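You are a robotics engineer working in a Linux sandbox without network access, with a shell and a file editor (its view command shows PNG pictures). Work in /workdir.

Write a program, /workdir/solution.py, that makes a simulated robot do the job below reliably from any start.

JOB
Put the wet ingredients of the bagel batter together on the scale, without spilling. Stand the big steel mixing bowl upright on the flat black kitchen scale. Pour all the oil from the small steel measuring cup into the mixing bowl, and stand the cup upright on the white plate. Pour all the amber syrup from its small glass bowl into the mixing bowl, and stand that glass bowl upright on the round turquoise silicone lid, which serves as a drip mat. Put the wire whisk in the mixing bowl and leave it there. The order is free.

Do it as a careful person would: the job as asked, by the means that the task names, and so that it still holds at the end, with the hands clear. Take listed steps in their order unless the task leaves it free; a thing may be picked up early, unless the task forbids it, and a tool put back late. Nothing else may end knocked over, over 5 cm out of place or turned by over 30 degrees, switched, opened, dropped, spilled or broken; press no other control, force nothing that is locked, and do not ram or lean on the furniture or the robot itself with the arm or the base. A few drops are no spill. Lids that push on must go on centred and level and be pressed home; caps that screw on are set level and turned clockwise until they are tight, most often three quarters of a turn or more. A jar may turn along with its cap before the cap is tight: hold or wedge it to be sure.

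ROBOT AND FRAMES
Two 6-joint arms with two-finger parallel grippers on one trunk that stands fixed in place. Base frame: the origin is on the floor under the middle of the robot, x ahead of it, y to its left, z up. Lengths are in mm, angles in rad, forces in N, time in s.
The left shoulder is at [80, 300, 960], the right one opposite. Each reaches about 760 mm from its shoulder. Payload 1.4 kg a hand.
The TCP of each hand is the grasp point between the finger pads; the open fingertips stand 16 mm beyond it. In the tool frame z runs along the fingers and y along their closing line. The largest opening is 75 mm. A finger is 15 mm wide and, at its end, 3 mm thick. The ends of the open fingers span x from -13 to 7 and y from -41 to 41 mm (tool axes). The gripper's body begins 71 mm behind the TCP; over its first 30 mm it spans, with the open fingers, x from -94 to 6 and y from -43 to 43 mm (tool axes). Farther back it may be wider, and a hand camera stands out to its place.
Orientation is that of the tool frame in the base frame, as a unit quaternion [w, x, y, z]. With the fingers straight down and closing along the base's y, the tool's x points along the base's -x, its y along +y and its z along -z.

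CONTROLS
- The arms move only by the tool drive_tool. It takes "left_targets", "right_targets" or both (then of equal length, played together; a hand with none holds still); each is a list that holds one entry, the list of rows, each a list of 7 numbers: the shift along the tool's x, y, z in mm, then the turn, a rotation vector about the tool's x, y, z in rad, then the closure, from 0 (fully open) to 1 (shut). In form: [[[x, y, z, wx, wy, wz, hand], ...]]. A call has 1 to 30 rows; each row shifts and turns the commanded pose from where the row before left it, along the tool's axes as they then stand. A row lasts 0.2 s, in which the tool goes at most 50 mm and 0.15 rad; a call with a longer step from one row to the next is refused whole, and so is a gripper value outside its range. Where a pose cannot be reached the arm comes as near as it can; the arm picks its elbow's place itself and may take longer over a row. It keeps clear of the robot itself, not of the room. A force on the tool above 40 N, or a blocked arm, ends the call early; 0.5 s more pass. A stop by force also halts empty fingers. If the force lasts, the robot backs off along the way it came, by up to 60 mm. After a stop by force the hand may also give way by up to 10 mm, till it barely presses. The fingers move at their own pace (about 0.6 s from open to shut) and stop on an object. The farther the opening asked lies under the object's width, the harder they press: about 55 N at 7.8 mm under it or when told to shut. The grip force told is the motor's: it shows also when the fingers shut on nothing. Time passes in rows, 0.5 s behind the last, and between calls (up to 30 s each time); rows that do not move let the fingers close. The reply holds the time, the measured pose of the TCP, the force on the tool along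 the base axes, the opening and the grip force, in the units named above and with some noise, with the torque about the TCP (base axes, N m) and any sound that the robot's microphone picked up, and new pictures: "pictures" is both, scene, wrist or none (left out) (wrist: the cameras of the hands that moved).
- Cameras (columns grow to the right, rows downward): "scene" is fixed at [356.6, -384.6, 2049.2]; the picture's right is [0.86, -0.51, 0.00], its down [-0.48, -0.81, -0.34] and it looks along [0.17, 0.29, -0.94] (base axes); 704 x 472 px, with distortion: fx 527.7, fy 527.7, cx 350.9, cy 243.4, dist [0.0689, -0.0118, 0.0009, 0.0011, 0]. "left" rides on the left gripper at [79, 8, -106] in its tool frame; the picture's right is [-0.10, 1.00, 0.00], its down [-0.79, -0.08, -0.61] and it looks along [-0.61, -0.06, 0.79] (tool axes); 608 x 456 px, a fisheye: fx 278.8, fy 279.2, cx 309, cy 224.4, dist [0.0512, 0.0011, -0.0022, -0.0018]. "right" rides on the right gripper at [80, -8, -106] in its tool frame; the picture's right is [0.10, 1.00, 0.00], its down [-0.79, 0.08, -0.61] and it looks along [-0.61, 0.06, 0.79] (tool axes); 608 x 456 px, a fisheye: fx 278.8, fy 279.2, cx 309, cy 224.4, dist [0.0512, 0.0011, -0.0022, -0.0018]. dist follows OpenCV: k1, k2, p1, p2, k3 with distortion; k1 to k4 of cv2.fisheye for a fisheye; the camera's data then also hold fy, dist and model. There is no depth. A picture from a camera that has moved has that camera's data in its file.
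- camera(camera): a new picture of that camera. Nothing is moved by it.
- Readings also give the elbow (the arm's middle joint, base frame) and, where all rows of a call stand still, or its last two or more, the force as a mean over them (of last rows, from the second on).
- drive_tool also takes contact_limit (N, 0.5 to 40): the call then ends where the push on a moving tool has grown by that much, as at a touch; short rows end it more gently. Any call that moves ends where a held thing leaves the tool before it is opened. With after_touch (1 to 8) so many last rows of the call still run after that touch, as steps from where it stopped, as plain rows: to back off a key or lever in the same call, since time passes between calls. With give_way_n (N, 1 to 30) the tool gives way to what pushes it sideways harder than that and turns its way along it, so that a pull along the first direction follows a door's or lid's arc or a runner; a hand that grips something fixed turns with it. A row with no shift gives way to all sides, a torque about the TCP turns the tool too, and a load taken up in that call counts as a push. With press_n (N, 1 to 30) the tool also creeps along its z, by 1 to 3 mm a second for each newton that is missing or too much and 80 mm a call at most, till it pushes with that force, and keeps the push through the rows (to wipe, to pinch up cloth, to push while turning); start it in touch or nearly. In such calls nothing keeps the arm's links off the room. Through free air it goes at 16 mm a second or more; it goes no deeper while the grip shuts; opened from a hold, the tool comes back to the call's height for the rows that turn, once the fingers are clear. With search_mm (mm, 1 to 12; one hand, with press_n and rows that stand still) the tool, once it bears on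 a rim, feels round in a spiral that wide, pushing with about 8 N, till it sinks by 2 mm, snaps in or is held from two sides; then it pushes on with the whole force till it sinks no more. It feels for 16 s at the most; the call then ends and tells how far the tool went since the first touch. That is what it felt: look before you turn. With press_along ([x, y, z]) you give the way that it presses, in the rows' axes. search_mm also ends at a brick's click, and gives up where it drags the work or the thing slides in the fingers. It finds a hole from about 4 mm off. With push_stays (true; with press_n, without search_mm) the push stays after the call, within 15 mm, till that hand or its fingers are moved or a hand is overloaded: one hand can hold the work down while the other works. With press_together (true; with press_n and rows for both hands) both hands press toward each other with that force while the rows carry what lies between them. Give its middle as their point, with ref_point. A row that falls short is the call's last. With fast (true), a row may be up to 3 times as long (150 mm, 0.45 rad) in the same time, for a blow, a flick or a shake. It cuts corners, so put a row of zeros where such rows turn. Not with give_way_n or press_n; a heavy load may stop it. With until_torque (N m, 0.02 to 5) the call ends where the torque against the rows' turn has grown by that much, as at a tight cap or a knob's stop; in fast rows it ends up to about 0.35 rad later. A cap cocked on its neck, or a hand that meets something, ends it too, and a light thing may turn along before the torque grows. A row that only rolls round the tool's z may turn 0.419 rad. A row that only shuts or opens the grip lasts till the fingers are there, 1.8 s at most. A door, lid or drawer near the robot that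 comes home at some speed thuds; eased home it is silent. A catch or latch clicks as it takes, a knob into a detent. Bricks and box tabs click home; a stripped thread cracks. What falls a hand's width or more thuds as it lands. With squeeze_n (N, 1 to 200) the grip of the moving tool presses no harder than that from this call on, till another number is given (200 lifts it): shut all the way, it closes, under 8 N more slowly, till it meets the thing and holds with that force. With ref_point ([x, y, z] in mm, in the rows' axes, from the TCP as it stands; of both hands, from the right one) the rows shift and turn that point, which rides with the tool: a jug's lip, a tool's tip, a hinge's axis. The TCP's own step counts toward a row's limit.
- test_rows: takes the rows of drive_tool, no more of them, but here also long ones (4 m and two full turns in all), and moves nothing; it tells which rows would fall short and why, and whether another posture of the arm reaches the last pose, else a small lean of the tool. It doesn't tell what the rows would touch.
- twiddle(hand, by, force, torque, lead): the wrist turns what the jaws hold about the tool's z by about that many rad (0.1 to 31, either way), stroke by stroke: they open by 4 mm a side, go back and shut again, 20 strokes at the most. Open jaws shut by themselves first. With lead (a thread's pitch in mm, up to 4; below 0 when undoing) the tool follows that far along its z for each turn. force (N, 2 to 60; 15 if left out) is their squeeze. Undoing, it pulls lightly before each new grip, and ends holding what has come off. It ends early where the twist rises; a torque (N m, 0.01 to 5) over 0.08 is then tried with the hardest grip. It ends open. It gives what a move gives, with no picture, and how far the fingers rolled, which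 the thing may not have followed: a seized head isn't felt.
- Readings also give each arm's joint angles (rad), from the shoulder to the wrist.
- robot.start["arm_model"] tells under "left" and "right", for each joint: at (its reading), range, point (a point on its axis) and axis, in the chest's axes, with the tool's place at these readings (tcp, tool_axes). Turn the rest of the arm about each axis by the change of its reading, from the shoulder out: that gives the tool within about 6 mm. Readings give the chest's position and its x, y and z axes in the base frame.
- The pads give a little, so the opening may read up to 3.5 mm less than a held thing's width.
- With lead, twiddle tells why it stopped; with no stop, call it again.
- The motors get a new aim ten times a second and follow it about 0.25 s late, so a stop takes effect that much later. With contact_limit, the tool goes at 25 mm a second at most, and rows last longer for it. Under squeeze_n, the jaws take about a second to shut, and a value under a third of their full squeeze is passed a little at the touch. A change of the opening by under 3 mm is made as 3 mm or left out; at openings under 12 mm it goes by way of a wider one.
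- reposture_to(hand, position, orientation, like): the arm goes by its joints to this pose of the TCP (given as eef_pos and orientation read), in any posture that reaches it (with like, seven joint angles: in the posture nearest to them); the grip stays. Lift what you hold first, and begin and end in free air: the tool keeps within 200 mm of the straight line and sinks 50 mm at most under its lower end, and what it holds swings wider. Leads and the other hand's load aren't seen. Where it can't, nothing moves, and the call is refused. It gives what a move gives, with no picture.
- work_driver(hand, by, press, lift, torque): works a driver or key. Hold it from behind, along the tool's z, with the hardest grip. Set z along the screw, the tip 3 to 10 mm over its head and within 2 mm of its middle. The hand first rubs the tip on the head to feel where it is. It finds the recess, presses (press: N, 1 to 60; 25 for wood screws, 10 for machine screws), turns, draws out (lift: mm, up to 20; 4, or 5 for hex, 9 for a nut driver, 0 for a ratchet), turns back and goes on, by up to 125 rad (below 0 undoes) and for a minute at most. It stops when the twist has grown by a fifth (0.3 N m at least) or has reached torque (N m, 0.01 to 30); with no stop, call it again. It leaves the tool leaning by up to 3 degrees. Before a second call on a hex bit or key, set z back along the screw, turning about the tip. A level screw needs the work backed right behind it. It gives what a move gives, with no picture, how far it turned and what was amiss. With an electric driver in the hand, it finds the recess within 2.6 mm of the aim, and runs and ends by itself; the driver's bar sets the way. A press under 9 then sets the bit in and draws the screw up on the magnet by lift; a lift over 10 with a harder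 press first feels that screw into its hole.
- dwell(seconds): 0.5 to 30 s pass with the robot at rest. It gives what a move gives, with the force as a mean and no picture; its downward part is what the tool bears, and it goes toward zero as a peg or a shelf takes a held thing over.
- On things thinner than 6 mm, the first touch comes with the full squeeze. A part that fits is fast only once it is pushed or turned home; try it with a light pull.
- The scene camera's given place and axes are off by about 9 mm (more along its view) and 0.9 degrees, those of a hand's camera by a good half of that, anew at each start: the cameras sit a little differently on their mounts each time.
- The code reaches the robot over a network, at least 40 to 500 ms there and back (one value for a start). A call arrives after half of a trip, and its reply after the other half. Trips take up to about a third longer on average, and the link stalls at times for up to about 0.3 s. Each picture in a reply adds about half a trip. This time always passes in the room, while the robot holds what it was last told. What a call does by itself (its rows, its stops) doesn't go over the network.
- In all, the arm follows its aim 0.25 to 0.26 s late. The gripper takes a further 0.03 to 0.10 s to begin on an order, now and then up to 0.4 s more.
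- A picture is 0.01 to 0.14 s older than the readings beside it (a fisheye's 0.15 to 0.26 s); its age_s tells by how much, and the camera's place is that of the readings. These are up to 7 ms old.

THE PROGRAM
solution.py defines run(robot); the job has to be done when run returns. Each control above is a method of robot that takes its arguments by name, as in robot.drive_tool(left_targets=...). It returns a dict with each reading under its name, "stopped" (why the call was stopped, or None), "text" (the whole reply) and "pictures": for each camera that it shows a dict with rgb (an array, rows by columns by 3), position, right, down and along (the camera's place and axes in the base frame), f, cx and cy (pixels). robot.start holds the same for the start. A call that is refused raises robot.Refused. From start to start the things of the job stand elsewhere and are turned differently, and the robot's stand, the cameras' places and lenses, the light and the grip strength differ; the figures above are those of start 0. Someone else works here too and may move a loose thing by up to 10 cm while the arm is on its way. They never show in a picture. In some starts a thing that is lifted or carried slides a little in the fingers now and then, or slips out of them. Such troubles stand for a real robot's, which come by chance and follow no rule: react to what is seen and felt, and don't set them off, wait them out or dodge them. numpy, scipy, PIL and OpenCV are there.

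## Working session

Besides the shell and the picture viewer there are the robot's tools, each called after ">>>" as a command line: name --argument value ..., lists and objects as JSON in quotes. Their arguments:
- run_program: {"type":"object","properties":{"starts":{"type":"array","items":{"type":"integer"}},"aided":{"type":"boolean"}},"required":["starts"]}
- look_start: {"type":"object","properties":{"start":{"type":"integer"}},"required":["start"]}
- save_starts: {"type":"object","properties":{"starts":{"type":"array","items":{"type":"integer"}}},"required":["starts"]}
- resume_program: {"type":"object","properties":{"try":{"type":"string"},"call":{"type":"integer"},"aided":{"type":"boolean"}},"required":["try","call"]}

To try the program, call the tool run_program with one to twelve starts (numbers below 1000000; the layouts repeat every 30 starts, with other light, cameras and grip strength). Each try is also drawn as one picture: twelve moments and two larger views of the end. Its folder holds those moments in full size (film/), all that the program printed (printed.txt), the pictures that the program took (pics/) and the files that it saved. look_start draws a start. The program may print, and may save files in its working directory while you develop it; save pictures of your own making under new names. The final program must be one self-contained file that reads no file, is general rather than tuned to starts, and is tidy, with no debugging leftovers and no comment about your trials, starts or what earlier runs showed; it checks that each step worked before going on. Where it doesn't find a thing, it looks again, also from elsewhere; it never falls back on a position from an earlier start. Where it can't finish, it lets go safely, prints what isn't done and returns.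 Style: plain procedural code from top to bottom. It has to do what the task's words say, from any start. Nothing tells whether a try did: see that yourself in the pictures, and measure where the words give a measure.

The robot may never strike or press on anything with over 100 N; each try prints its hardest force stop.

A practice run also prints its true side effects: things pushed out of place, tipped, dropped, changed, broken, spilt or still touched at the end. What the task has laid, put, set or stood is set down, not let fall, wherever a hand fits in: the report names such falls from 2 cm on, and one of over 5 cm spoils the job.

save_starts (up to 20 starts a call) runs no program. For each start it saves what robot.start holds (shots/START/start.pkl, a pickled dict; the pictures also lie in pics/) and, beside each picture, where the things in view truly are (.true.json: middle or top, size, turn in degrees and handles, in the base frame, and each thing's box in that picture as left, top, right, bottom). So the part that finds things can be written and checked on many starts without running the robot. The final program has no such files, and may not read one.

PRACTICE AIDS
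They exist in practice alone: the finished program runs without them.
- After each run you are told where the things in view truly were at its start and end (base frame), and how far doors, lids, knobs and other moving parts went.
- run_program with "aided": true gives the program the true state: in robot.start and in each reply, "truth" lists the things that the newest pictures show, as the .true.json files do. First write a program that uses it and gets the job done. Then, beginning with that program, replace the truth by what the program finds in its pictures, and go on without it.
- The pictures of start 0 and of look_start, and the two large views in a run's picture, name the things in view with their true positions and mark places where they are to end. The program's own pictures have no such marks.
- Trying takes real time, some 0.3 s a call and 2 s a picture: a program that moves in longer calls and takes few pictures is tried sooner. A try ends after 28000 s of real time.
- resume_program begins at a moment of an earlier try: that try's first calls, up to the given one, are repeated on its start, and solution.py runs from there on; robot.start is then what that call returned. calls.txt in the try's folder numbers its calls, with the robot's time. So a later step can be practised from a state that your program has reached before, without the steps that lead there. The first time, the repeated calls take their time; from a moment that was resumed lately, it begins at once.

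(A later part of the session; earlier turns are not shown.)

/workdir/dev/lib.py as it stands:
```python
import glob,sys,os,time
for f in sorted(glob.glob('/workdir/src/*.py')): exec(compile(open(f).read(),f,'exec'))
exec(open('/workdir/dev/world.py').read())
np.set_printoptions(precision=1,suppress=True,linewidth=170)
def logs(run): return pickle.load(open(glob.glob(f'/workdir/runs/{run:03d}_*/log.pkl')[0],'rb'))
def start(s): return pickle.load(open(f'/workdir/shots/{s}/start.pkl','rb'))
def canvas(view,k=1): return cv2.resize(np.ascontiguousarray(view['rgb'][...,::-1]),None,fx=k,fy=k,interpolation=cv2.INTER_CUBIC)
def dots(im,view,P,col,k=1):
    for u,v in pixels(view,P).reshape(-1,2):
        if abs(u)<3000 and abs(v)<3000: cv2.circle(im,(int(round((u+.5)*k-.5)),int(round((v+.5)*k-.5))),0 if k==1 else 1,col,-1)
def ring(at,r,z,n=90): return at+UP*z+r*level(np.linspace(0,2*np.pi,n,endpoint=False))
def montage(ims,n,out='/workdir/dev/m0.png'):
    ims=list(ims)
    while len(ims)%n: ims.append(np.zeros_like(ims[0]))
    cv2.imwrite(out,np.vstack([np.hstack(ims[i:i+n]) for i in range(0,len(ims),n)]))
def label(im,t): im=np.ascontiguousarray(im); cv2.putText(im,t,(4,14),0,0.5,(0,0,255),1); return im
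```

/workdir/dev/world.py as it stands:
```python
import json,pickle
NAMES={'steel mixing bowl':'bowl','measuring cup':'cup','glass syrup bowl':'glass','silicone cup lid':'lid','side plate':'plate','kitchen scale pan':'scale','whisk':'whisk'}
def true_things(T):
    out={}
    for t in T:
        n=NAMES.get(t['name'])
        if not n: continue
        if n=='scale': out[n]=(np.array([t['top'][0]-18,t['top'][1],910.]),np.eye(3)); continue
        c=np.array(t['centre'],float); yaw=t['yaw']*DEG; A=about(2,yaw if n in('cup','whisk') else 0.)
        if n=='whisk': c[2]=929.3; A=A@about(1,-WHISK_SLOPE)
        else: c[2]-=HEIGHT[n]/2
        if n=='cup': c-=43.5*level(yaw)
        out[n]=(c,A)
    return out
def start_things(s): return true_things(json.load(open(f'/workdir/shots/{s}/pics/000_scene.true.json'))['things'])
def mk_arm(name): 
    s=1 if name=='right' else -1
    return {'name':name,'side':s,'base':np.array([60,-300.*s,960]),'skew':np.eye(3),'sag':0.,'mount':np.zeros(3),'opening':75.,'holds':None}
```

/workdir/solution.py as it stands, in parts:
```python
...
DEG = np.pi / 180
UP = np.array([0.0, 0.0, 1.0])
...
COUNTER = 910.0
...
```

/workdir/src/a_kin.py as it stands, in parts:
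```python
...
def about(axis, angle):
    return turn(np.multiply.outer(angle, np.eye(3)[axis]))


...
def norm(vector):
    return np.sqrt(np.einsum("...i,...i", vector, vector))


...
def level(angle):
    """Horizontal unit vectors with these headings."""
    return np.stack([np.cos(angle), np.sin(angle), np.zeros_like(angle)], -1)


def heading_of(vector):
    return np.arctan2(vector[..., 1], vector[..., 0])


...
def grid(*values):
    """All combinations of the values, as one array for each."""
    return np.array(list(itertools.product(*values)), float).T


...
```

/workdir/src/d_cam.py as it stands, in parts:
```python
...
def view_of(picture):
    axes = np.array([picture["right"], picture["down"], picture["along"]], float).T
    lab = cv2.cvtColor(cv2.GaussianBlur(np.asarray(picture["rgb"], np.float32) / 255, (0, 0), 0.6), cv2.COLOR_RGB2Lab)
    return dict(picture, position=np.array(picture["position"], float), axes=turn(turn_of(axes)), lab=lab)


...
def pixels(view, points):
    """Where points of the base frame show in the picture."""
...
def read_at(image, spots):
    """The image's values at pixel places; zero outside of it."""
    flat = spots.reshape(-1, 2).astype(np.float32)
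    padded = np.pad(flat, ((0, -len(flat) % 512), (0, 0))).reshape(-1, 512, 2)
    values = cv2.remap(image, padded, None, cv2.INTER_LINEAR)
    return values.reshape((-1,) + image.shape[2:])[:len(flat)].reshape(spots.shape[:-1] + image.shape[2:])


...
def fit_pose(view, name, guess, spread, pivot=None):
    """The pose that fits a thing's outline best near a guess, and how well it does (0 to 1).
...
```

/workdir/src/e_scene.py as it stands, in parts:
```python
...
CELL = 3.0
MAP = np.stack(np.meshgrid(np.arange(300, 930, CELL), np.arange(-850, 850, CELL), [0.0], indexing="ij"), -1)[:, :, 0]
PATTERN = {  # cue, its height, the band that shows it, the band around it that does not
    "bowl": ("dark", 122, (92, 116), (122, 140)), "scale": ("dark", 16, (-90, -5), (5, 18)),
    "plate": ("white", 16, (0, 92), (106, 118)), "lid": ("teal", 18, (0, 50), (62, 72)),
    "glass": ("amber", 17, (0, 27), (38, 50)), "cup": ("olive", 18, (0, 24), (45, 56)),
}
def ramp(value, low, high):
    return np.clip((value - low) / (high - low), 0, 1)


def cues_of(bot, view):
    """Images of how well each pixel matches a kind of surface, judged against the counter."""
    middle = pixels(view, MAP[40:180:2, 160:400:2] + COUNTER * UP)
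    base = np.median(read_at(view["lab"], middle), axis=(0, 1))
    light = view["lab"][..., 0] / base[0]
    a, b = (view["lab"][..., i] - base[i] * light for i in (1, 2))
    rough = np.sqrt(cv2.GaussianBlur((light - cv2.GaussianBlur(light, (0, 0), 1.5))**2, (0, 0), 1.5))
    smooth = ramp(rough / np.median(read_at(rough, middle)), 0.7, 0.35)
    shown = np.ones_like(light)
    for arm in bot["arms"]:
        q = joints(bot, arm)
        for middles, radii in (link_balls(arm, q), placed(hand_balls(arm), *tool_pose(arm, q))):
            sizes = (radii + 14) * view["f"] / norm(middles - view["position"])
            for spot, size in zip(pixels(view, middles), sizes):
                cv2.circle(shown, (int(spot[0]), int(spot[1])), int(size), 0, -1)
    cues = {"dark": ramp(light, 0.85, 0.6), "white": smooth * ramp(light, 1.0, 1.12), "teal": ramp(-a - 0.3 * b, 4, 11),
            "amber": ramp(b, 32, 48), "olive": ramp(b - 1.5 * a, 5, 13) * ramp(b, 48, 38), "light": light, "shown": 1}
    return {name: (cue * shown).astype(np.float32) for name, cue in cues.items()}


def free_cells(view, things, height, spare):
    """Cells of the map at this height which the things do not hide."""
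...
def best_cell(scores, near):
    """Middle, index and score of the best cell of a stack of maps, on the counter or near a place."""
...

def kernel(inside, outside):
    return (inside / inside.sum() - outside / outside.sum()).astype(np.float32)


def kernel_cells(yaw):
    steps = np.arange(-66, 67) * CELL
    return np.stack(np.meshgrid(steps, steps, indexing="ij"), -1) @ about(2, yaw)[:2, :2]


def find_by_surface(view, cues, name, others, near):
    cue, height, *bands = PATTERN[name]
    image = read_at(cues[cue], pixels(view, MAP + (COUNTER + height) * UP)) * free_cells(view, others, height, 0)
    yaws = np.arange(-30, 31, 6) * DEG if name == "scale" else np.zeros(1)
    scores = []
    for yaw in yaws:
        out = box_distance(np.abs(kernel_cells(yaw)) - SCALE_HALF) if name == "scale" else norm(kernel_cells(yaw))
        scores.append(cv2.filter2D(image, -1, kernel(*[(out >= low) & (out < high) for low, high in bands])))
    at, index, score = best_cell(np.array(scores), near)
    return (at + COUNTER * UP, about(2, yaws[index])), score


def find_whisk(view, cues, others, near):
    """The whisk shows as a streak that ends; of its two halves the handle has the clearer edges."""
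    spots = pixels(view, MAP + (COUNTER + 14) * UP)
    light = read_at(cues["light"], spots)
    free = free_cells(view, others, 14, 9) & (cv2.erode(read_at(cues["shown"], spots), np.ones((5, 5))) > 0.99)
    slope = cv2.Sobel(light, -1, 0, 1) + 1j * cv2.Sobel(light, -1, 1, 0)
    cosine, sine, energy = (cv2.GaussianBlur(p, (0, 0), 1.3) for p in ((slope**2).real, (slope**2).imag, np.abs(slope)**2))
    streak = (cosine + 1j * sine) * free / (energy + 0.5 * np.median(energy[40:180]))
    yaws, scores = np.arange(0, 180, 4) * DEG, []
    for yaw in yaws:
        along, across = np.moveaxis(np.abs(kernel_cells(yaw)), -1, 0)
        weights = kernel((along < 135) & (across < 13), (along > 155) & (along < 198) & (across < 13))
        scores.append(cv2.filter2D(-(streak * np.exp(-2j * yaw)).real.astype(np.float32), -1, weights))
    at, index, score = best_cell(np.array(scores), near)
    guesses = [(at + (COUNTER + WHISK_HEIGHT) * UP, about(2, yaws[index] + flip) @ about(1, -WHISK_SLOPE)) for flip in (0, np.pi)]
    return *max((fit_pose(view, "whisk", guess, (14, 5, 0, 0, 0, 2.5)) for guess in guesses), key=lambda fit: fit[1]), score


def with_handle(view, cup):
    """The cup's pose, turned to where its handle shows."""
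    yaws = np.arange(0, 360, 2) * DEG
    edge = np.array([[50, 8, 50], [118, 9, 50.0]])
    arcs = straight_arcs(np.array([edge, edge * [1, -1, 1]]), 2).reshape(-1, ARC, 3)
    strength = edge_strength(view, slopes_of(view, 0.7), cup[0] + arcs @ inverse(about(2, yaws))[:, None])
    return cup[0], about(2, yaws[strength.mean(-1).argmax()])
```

View /workdir/dev/m0.png

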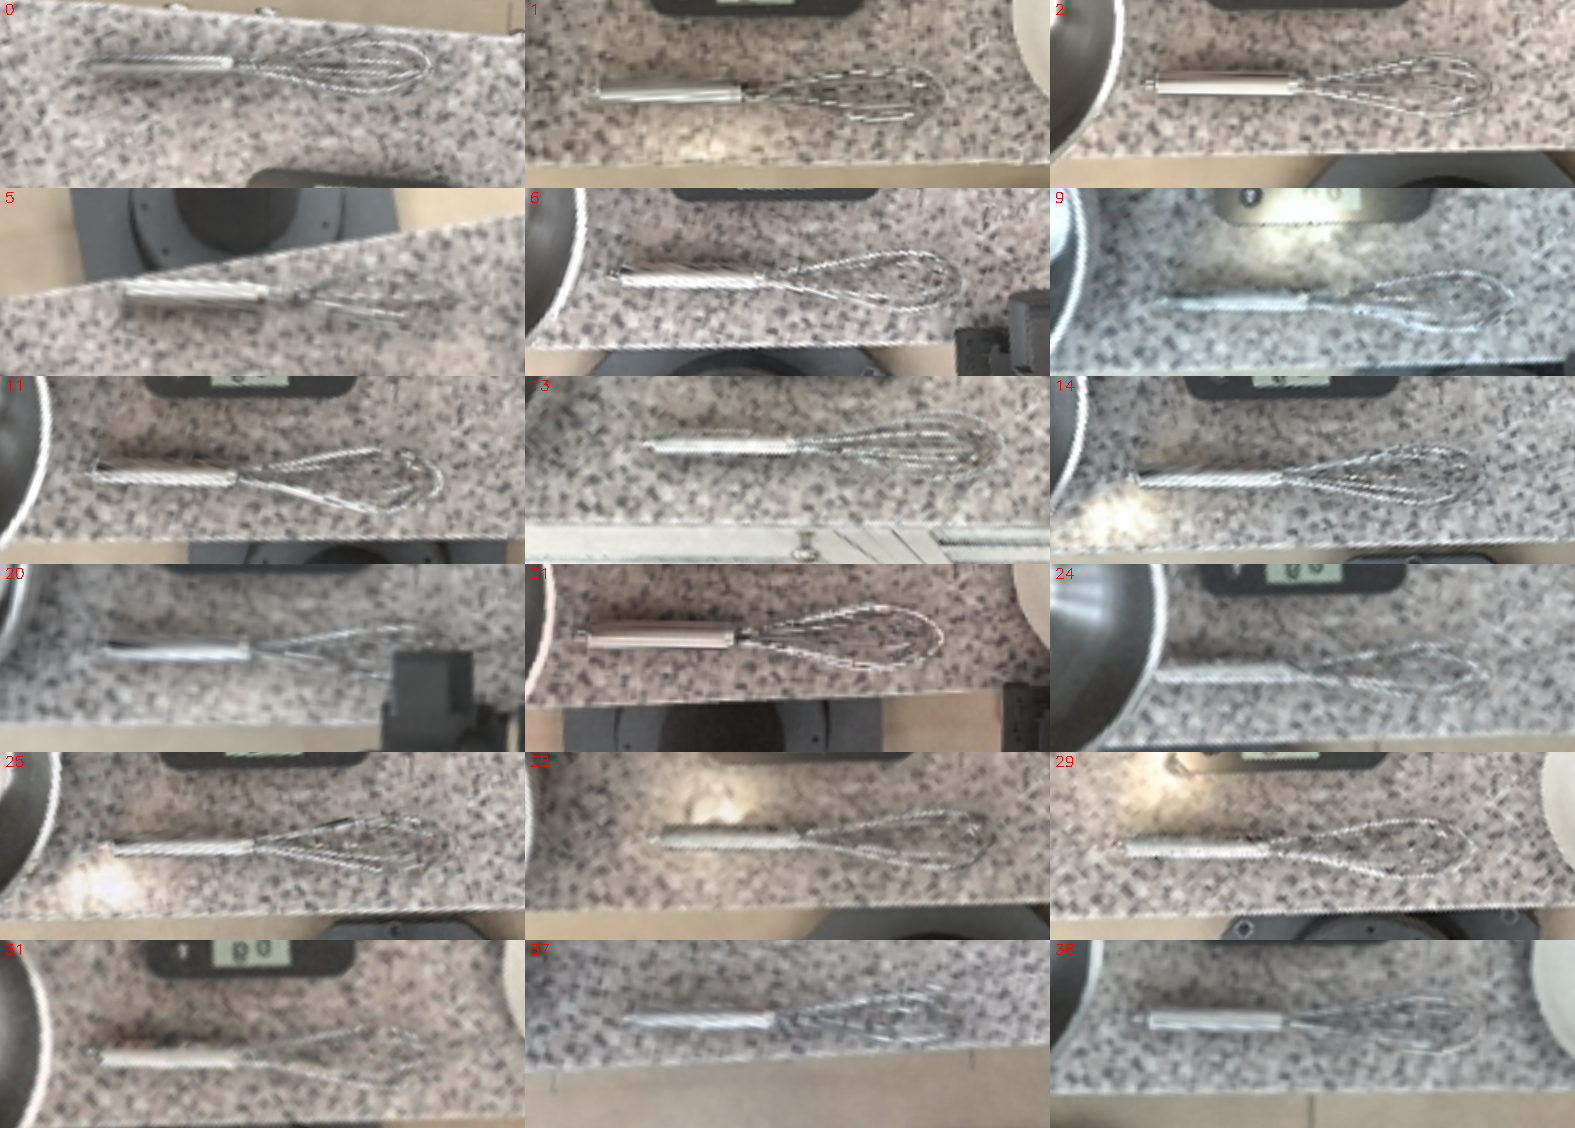

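```bash
cd /workdir && python3 - <<'EOF'
s=open('src/e_scene.py').read()
a=s.index('def find_whisk'); b=s.index('def with_handle')
new='''def find_whisk(view, cues, others, near):
    """The whisk's handle is a bright, even bar on speckled stone; its wires streak on from one end."""
    spots = pixels(view, MAP + (COUNTER + 14) * UP)
    light = read_at(cues["light"], spots)
    free = free_cells(view, others, 14, 3) & (cv2.erode(read_at(cues["shown"], spots), np.ones((3, 3))) > 0.99)
    bright = ramp(light / (cv2.medianBlur(np.uint8(np.clip(100 * light, 0, 255)), 21) + 1.0), 0.0100, 0.0120) * read_at(cues["grey"], spots)
    slope = np.stack([cv2.Sobel(light, -1, 0, 1), cv2.Sobel(light, -1, 1, 0)], -1)
    slope /= np.median(norm(slope[40:180, 160:400]))
    yaws, scores = np.arange(0, 180, 3) * DEG, []
    for yaw in yaws:
        along, across = np.moveaxis(kernel_cells(yaw)[40:-40, 40:-40], -1, 0)
        bar = np.float32((bright + ramp(np.abs(slope @ level(yaw)[:2]), 0.7, 0.1)) * free + 2 * ~free * 0.4)
        middle, flank = np.abs(across) < 4.5, (np.abs(along) < 56) & (np.abs(across) > 13) & (np.abs(across) < 25)
        around = (flank & (across > 0), flank & (across < 0), middle & (np.abs(along) > 62) & (np.abs(along) < 76))
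        sides = [cv2.filter2D(bar, -1, kernel(middle & (np.abs(along) < 56), part)) for part in around]
        scores.append(0.4 * np.minimum(sides[0], sides[1]) + 0.1 * sides[2])
    at, index, score = best_cell(np.array(scores), near)
    along, across = grid(np.arange(64, 205, 2), np.arange(-1, 1.01, 0.1))
    across *= np.interp(along, [64, 170, 205], [6, 28, 18])

    def streaks(yaw):
        axes = about(2, yaw)[:2, :2]
        change = np.abs(read_at(slope, (((at - MAP[0, 0])[:2] + np.c_[along, across] @ axes.T) / CELL)[:, ::-1]) @ axes)
        inside = read_at(np.float32(free), (((at - MAP[0, 0])[:2] + np.c_[along, across] @ axes.T) / CELL)[:, ::-1])
        return (inside * (change[:, 1] - change[:, 0]) / (change.sum(-1) + 0.5)).mean()

    global DBG
    DBG = [streaks(y) for y in (yaws[index], yaws[index] + np.pi)], np.array(scores)
    yaw = max((yaws[index], yaws[index] + np.pi), key=streaks)
    guess = at + 78 * level(yaw) + (COUNTER + WHISK_HEIGHT) * UP, about(2, yaw) @ about(1, -WHISK_SLOPE)
    return guess, score


'''
s=s[:a]+new+s[b:]
s=s.replace('"light": light, "shown": 1}','"grey": ramp(np.hypot(a, b), 16, 10), "light": light, "shown": 1}')
open('src/e_scene.py','w').write(s)
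EOF
cat > dev/t13.py <<'EOF'
exec(open('/workdir/dev/lib.py').read())
for s in range(40):
    if s%30==3: continue
    r=start(s); T=start_things(s); v=view_of(r['pictures']['scene']); bot={'readings':r,'arms':[mk_arm('left'),mk_arm('right')]}
    cues=cues_of(bot,v); F={}
    for n in PATTERN: F[n]=find_by_surface(v,cues,n,F,None)[0]
    m=np.median([(F[n][0]-T[n][0])[:2] for n in F],0); t=time.time()
    g,sc=find_whisk(v,cues,F,None); dt=time.time()-t
    S=DBG[1].max(0); S[(MAP[...,0]<370)|(MAP[...,0]>855)]=0; S[norm((MAP-(g[0]-78*g[1][:,0]))[...,:2])<70]=0
    f,e=fit_pose(v,'whisk',g,(5,4,0,0,0,2.5))
    print(f'{s:2d} score {sc:.2f} second {S.max():.2f}',MAP.reshape(-1,3)[S.argmax()][:2],'streaks',np.round(DBG[0],2).tolist(),*[((p[0]-T['whisk'][0]-np.r_[m,0])@T['whisk'][1])[:2].round() for p in (g,f)],*[round(heading_of((T['whisk'][1].T@p[1])[:,0])/DEG) for p in (g,f)],round(e,2),round(dt,1))
EOF
python3 dev/t13.py
```

```text
 0 score 0.40 second 0.30 [399.  59.] streaks [0.01, 0.01] [383. 399.] [380. 405.] -46 -42 0.42 1.8
 1 score 0.56 second 0.29 [ 825. -538.] streaks [0.14, -0.04] [-8. -1.] [-7.  2.] 0 -1 0.53 1.8
 2 score 0.66 second 0.33 [ 474. -808.] streaks [0.16, 0.02] [2. 1.] [-0. -4.] 0 1 0.57 1.6
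 4 score 0.63 second 0.35 [423.  44.] streaks [0.16, -0.0] [5. 6.] [11.  5.] 0 1 0.63 1.6
 5 score 0.46 second 0.28 [ 855. -274.] streaks [-0.0, 0.15] [ 8. -2.] [ 6. -4.] 4 2 0.59 2.0
 6 score 0.58 second 0.37 [ 855. -202.] streaks [0.2, 0.02] [9. 4.] [11.  2.] 0 1 0.54 2.0
 7 score 0.58 second 0.35 [ 855. -340.] streaks [0.12, 0.02] [0. 1.] [ 4. -9.] 0 2 0.62 2.1
 8 score 0.63 second 0.42 [435.  47.] streaks [0.21, -0.02] [4. 5.] [1. 5.] 0 1 0.6 2.3
 9 score 0.40 second 0.41 [ 855. -229.] streaks [0.16, 0.04] [20.  3.] [15. -6.] 0 2 0.56 2.0
10 score 0.55 second 0.37 [ 852. -442.] streaks [0.18, 0.01] [-0.  1.] [-1. -2.] 0 0 0.55 1.7
11 score 0.52 second 0.39 [ 852. -343.] streaks [0.26, 0.0] [-0.  4.] [-4.  5.] 0 3 0.57 1.5
12 score 0.46 second 0.37 [ 843. -346.] streaks [0.25, -0.02] [4. 4.] [5. 2.] 0 1 0.55 1.8
13 score 0.52 second 0.30 [ 855. -286.] streaks [0.17, -0.01] [-10.   6.] [-5.  4.] 0 2 0.56 1.9
14 score 0.50 second 0.35 [ 855. -364.] streaks [0.24, 0.02] [3. 6.] [6. 5.] 0 1 0.54 1.8
15 score 0.55 second 0.39 [ 849. -253.] streaks [0.29, -0.01] [2. 3.] [-0.  2.] 0 0 0.58 1.9
16 score 0.54 second 0.43 [ 852. -178.] streaks [0.26, 0.02] [-3. -2.] [-6. -3.] 0 1 0.57 1.9
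17 score 0.62 second 0.27 [615. 521.] streaks [-0.01, 0.14] [ 5. -0.] [13. -3.] 1 -2 0.57 1.8
18 score 0.53 second 0.34 [441.  11.] streaks [0.17, -0.0] [10.  3.] [6. 1.] 0 0 0.59 1.4
19 score 0.63 second 0.30 [ 849. -337.] streaks [0.17, -0.01] [4. 1.] [11. -3.] 3 1 0.62 1.4
20 score 0.45 second 0.29 [ 837. -172.] streaks [0.12, 0.02] [-6.  3.] [-2.  2.] 0 2 0.55 1.5
21 score 0.67 second 0.28 [498.  32.] streaks [0.21, -0.0] [-0.  7.] [-3.  5.] 0 1 0.61 1.4
22 score 0.39 second 0.35 [423.  -1.] streaks [0.01, 0.02] [-312. -346.] [-309. -347.] 99 99 0.45 1.8
23 score 0.43 second 0.28 [ 843. -262.] streaks [0.2, 0.01] [-7. -1.] [-5.  3.] 0 0 0.55 1.8
24 score 0.53 second 0.44 [786. 845.] streaks [0.19, 0.0] [13.  3.] [9. 1.] 0 1 0.61 1.7
25 score 0.47 second 0.31 [ 846. -343.] streaks [0.17, 0.08] [27.  1.] [31. -3.] 0 -2 0.49 1.4
26 score 0.61 second 0.25 [ 426. -157.] streaks [0.16, -0.0] [5. 0.] [11. -2.] 0 0 0.61 1.4
27 score 0.56 second 0.33 [ 855. -346.] streaks [0.24, 0.02] [-1.  4.] [4. 1.] 0 1 0.57 1.5
28 score 0.42 second 0.36 [441.  29.] streaks [0.02, 0.01] [-281. -483.] [-280. -474.] -75 -72 0.44 1.4
29 score 0.49 second 0.39 [ 855. -265.] streaks [0.21, 0.02] [8. 1.] [ 9. -1.] 0 1 0.56 1.5
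30 score 0.61 second 0.28 [ 855. -364.] streaks [-0.02, 0.13] [ 5. -2.] [ 3. -1.] 2 1 0.53 1.4
31 score 0.63 second 0.60 [837. 833.] streaks [0.2, -0.02] [10.  7.] [16.  5.] 0 0 0.64 1.7
32 score 0.54 second 0.53 [807. 842.] streaks [0.15, -0.01] [8. 7.] [6. 6.] 0 1 0.61 1.6
34 score 0.53 second 0.35 [ 855. -223.] streaks [0.16, 0.01] [-5.  2.] [-4.  3.] 0 2 0.56 2.4
35 score 0.45 second 0.30 [ 855. -256.] streaks [0.02, 0.2] [18. -2.] [20. -1.] 4 3 0.57 2.3
36 score 0.44 second 0.33 [438. 101.] streaks [0.18, 0.01] [-8.  1.] [-4.  1.] 0 2 0.51 2.3
37 score 0.58 second 0.30 [ 855. -337.] streaks [0.12, 0.05] [-2. -4.] [ 4. -4.] 0 0 0.54 1.9
38 score 0.63 second 0.32 [ 372. -217.] streaks [0.16, -0.0] [-7. -3.] [-4. -1.] 0 1 0.61 1.7
39 score 0.50 second 0.36 [ 849. -238.] streaks [0.25, 0.03] [-2.  2.] [6. 3.] 0 2 0.53 1.8
```

```bash
cd /workdir && python3 - <<'EOF'
s=open('src/e_scene.py').read()
a=s.index('def find_whisk'); b=s.index('def with_handle')
new='''def find_whisk(view, cues, others, near):
    """The whisk's handle is a bright, even bar on speckled stone; its wires streak on from one end."""
    spots = pixels(view, MAP + (COUNTER + 14) * UP)
    light, grey, shown = (read_at(cues[cue], spots) for cue in ("light", "grey", "shown"))
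    free = free_cells(view, others, 14, 3) & (cv2.erode(shown, np.ones((3, 3))) > 0.99)
    bright = grey * ramp(100 * light / (cv2.medianBlur(np.uint8(np.clip(100 * light, 0, 255)), 21) + 1.0), 1.0, 1.2)
    slope = np.stack([cv2.Sobel(light, -1, 0, 1), cv2.Sobel(light, -1, 1, 0)], -1)
    slope /= np.median(norm(slope[40:180, 160:400]))
    yaws, scores = np.arange(0, 180, 3) * DEG, []
    for yaw in yaws:
        lengthwise, crosswise = np.moveaxis(np.abs(slope @ about(2, yaw)[:2, :2]), -1, 0)
        bar = np.where(free, bright + ramp(lengthwise, 0.7, 0.1), 0.8)
        streak = free * grey * (crosswise - lengthwise) / (crosswise + lengthwise + 0.5)
        along, across = np.moveaxis(kernel_cells(yaw), -1, 0)
        middle, short = np.abs(across) < 4.5, np.abs(along) < 56
        left, right = (mean_over(bar, short & (np.abs(across - aside) < 6)) for aside in (19, -19))
        ends = mean_over(bar, middle & (np.abs(np.abs(along) - 69) < 7))
        handle = 0.5 * mean_over(bar, middle & short) - 0.4 * np.maximum(left, right) - 0.1 * ends
        for way in (1, -1):
            wires = mean_over(streak, np.abs(across) < np.interp(way * along, [64, 170, 198], [6, 28, 20], 0, 0))
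            scores.append(handle + 2 * np.minimum(wires, 0.17))
    at, index, score = best_cell(np.array(scores), near)
    global DBG
    DBG = np.array(scores)
    yaw = yaws[index // 2] + np.pi * (index % 2)
    return (at + 78 * level(yaw) + (COUNTER + WHISK_HEIGHT) * UP, about(2, yaw) @ about(1, -WHISK_SLOPE)), score


'''
s=s[:a]+new+s[b:]
a=s.index('def kernel(inside'); b=s.index('def kernel_cells')
s=s[:a]+'''def mean_over(image, cells):
    """For each cell of a map, the mean over a pattern of cells around it."""
    return cv2.filter2D(np.float32(image), -1, np.float32(cells / cells.sum()))


'''+s[b:]
s=s.replace('''        scores.append(cv2.filter2D(image, -1, kernel(*[(out >= low) & (out < high) for low, high in bands])))''','''        inside, around = (mean_over(image, (out >= low) & (out < high)) for low, high in bands)
        scores.append(inside - around)''')
open('src/e_scene.py','w').write(s)
s=open('dev/t13.py').read()
s=s.replace("DBG[1].max(0)","DBG.max(0)").replace("'streaks',np.round(DBG[0],2).tolist(),","")
open('dev/t13.py','w').write(s)
EOF
python3 dev/t13.py
```

```text
 0 score 0.63 second 0.60 [ 855. -334.] [-5. -5.] [-1. -7.] -4 -2 0.46 3.0
 1 score 0.84 second 0.55 [ 849. -457.] [-2.  2.] [0. 4.] 0 -1 0.54 3.1
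 2 score 0.98 second 0.60 [ 396. -127.] [-3.  1.] [-0. -4.] 0 1 0.57 3.7
 4 score 0.90 second 0.69 [423.  44.] [-3.  6.] [-5.  5.] 0 1 0.63 2.7
 5 score 0.80 second 0.60 [408. 149.] [ 5. -1.] [ 6. -4.] 4 2 0.59 3.1
 6 score 0.92 second 0.61 [441. -40.] [9. 4.] [11.  2.] 0 1 0.54 2.9
 7 score 0.83 second 0.63 [393.  20.] [0. 5.] [7. 1.] 3 1 0.55 2.9
 8 score 0.97 second 0.76 [435.  47.] [4. 5.] [1. 5.] 0 1 0.6 3.0
 9 score 0.73 second 0.72 [423. -19.] [-285. -500.] [-282. -501.] -81 -80 0.44 2.6
10 score 0.89 second 0.64 [ 855. -442.] [-0.  1.] [-1. -2.] 0 0 0.55 2.7
11 score 0.86 second 0.62 [ 849. -343.] [-0.  4.] [-4.  5.] 0 3 0.57 2.7
12 score 0.80 second 0.71 [ 843. -346.] [4. 4.] [5. 2.] 0 1 0.55 3.0
13 score 0.86 second 0.63 [384.  -7.] [-10.   6.] [-5.  4.] 0 2 0.56 3.5
14 score 0.84 second 0.66 [ 855. -361.] [3. 6.] [6. 5.] 0 1 0.54 3.5
15 score 0.89 second 0.71 [ 849. -253.] [2. 3.] [-0.  2.] 0 0 0.58 3.5
16 score 0.88 second 0.77 [ 855. -175.] [-3. -2.] [-6. -3.] 0 1 0.57 2.8
17 score 0.92 second 0.56 [423.  44.] [ 5. -4.] [14. -4.] -2 -2 0.58 2.6
18 score 0.85 second 0.67 [441.  14.] [1. 3.] [3. 1.] 0 1 0.59 3.0
19 score 0.97 second 0.56 [ 441. -190.] [4. 1.] [11. -3.] 3 1 0.62 3.1
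20 score 0.73 second 0.57 [ 855. -145.] [-27.  -5.] [-18.  -2.] -6 -5 0.51 3.1
21 score 1.01 second 0.60 [432.  95.] [-0.  7.] [-3.  5.] 0 1 0.61 2.7
22 score 0.73 second 0.68 [423. -10.] [-287. -500.] [-288. -503.] -81 -79 0.43 2.8
23 score 0.77 second 0.57 [453.  62.] [-7. -1.] [-5.  3.] 0 0 0.55 3.3
24 score 0.87 second 0.63 [420. -31.] [13.  3.] [9. 1.] 0 1 0.61 4.7
25 score 0.81 second 0.63 [ 855. -337.] [21.  1.] [14.  5.] 0 0 0.51 3.0
26 score 0.92 second 0.57 [ 429. -157.] [-3.  0.] [-2. -1.] 0 1 0.58 2.8
27 score 0.90 second 0.58 [462.   8.] [-1.  4.] [4. 1.] 0 1 0.57 3.5
28 score 0.68 second 0.65 [441.  17.] [-289. -482.] [-286. -482.] -81 -83 0.39 3.4
29 score 0.83 second 0.69 [429.  47.] [8. 1.] [ 9. -1.] 0 1 0.56 3.6
30 score 0.95 second 0.56 [ 852. -364.] [ 2. -7.] [-0. -3.] -1 1 0.53 3.4
31 score 0.97 second 0.78 [837. 800.] [10.  7.] [16.  5.] 0 0 0.64 2.6
32 score 0.84 second 0.70 [ 411. -133.] [ 8. 11.] [6. 8.] 3 3 0.61 2.7
34 score 0.83 second 0.61 [432.  68.] [-5.  6.] [-4.  4.] 3 3 0.56 2.7
35 score 0.79 second 0.58 [402. -31.] [18. -2.] [20. -1.] 4 3 0.57 2.5
36 score 0.78 second 0.62 [ 852. -178.] [-8.  1.] [-4.  1.] 0 2 0.51 2.5
37 score 0.86 second 0.59 [ 855. -331.] [ 1. -4.] [ 6. -4.] 0 1 0.55 2.8
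38 score 0.96 second 0.53 [ 378. -202.] [-7. -3.] [-4. -1.] 0 1 0.61 2.6
39 score 0.84 second 0.66 [ 855. -232.] [-2.  2.] [6. 3.] 0 2 0.53 2.9
```

```bash
cd /workdir && cat > dev/t14.py <<'EOF'
exec(open('/workdir/dev/lib.py').read())
ims=[]
for s in [9,22,28,0]:
    r=start(s); T=start_things(s); v=view_of(r['pictures']['scene']); bot={'readings':r,'arms':[mk_arm('left'),mk_arm('right')]}
    cues=cues_of(bot,v); F={}
    for n in PATTERN: F[n]=find_by_surface(v,cues,n,F,None)[0]
    g,sc=find_whisk(v,cues,F,None); im=canvas(v); dots(im,v,g[0]+np.linspace(-140,140,30)[:,None]*g[1][:,0],(0,0,255)); ims.append(label(im,str(s))); print(g[0])
montage(ims,2)
EOF
python3 dev/t14.py
```

```text
[ 926.  -219.8  929.3]
[ 929.  -240.8  929.3]
[ 926.  -210.8  929.3]
[392.8  27.  929.3]
```

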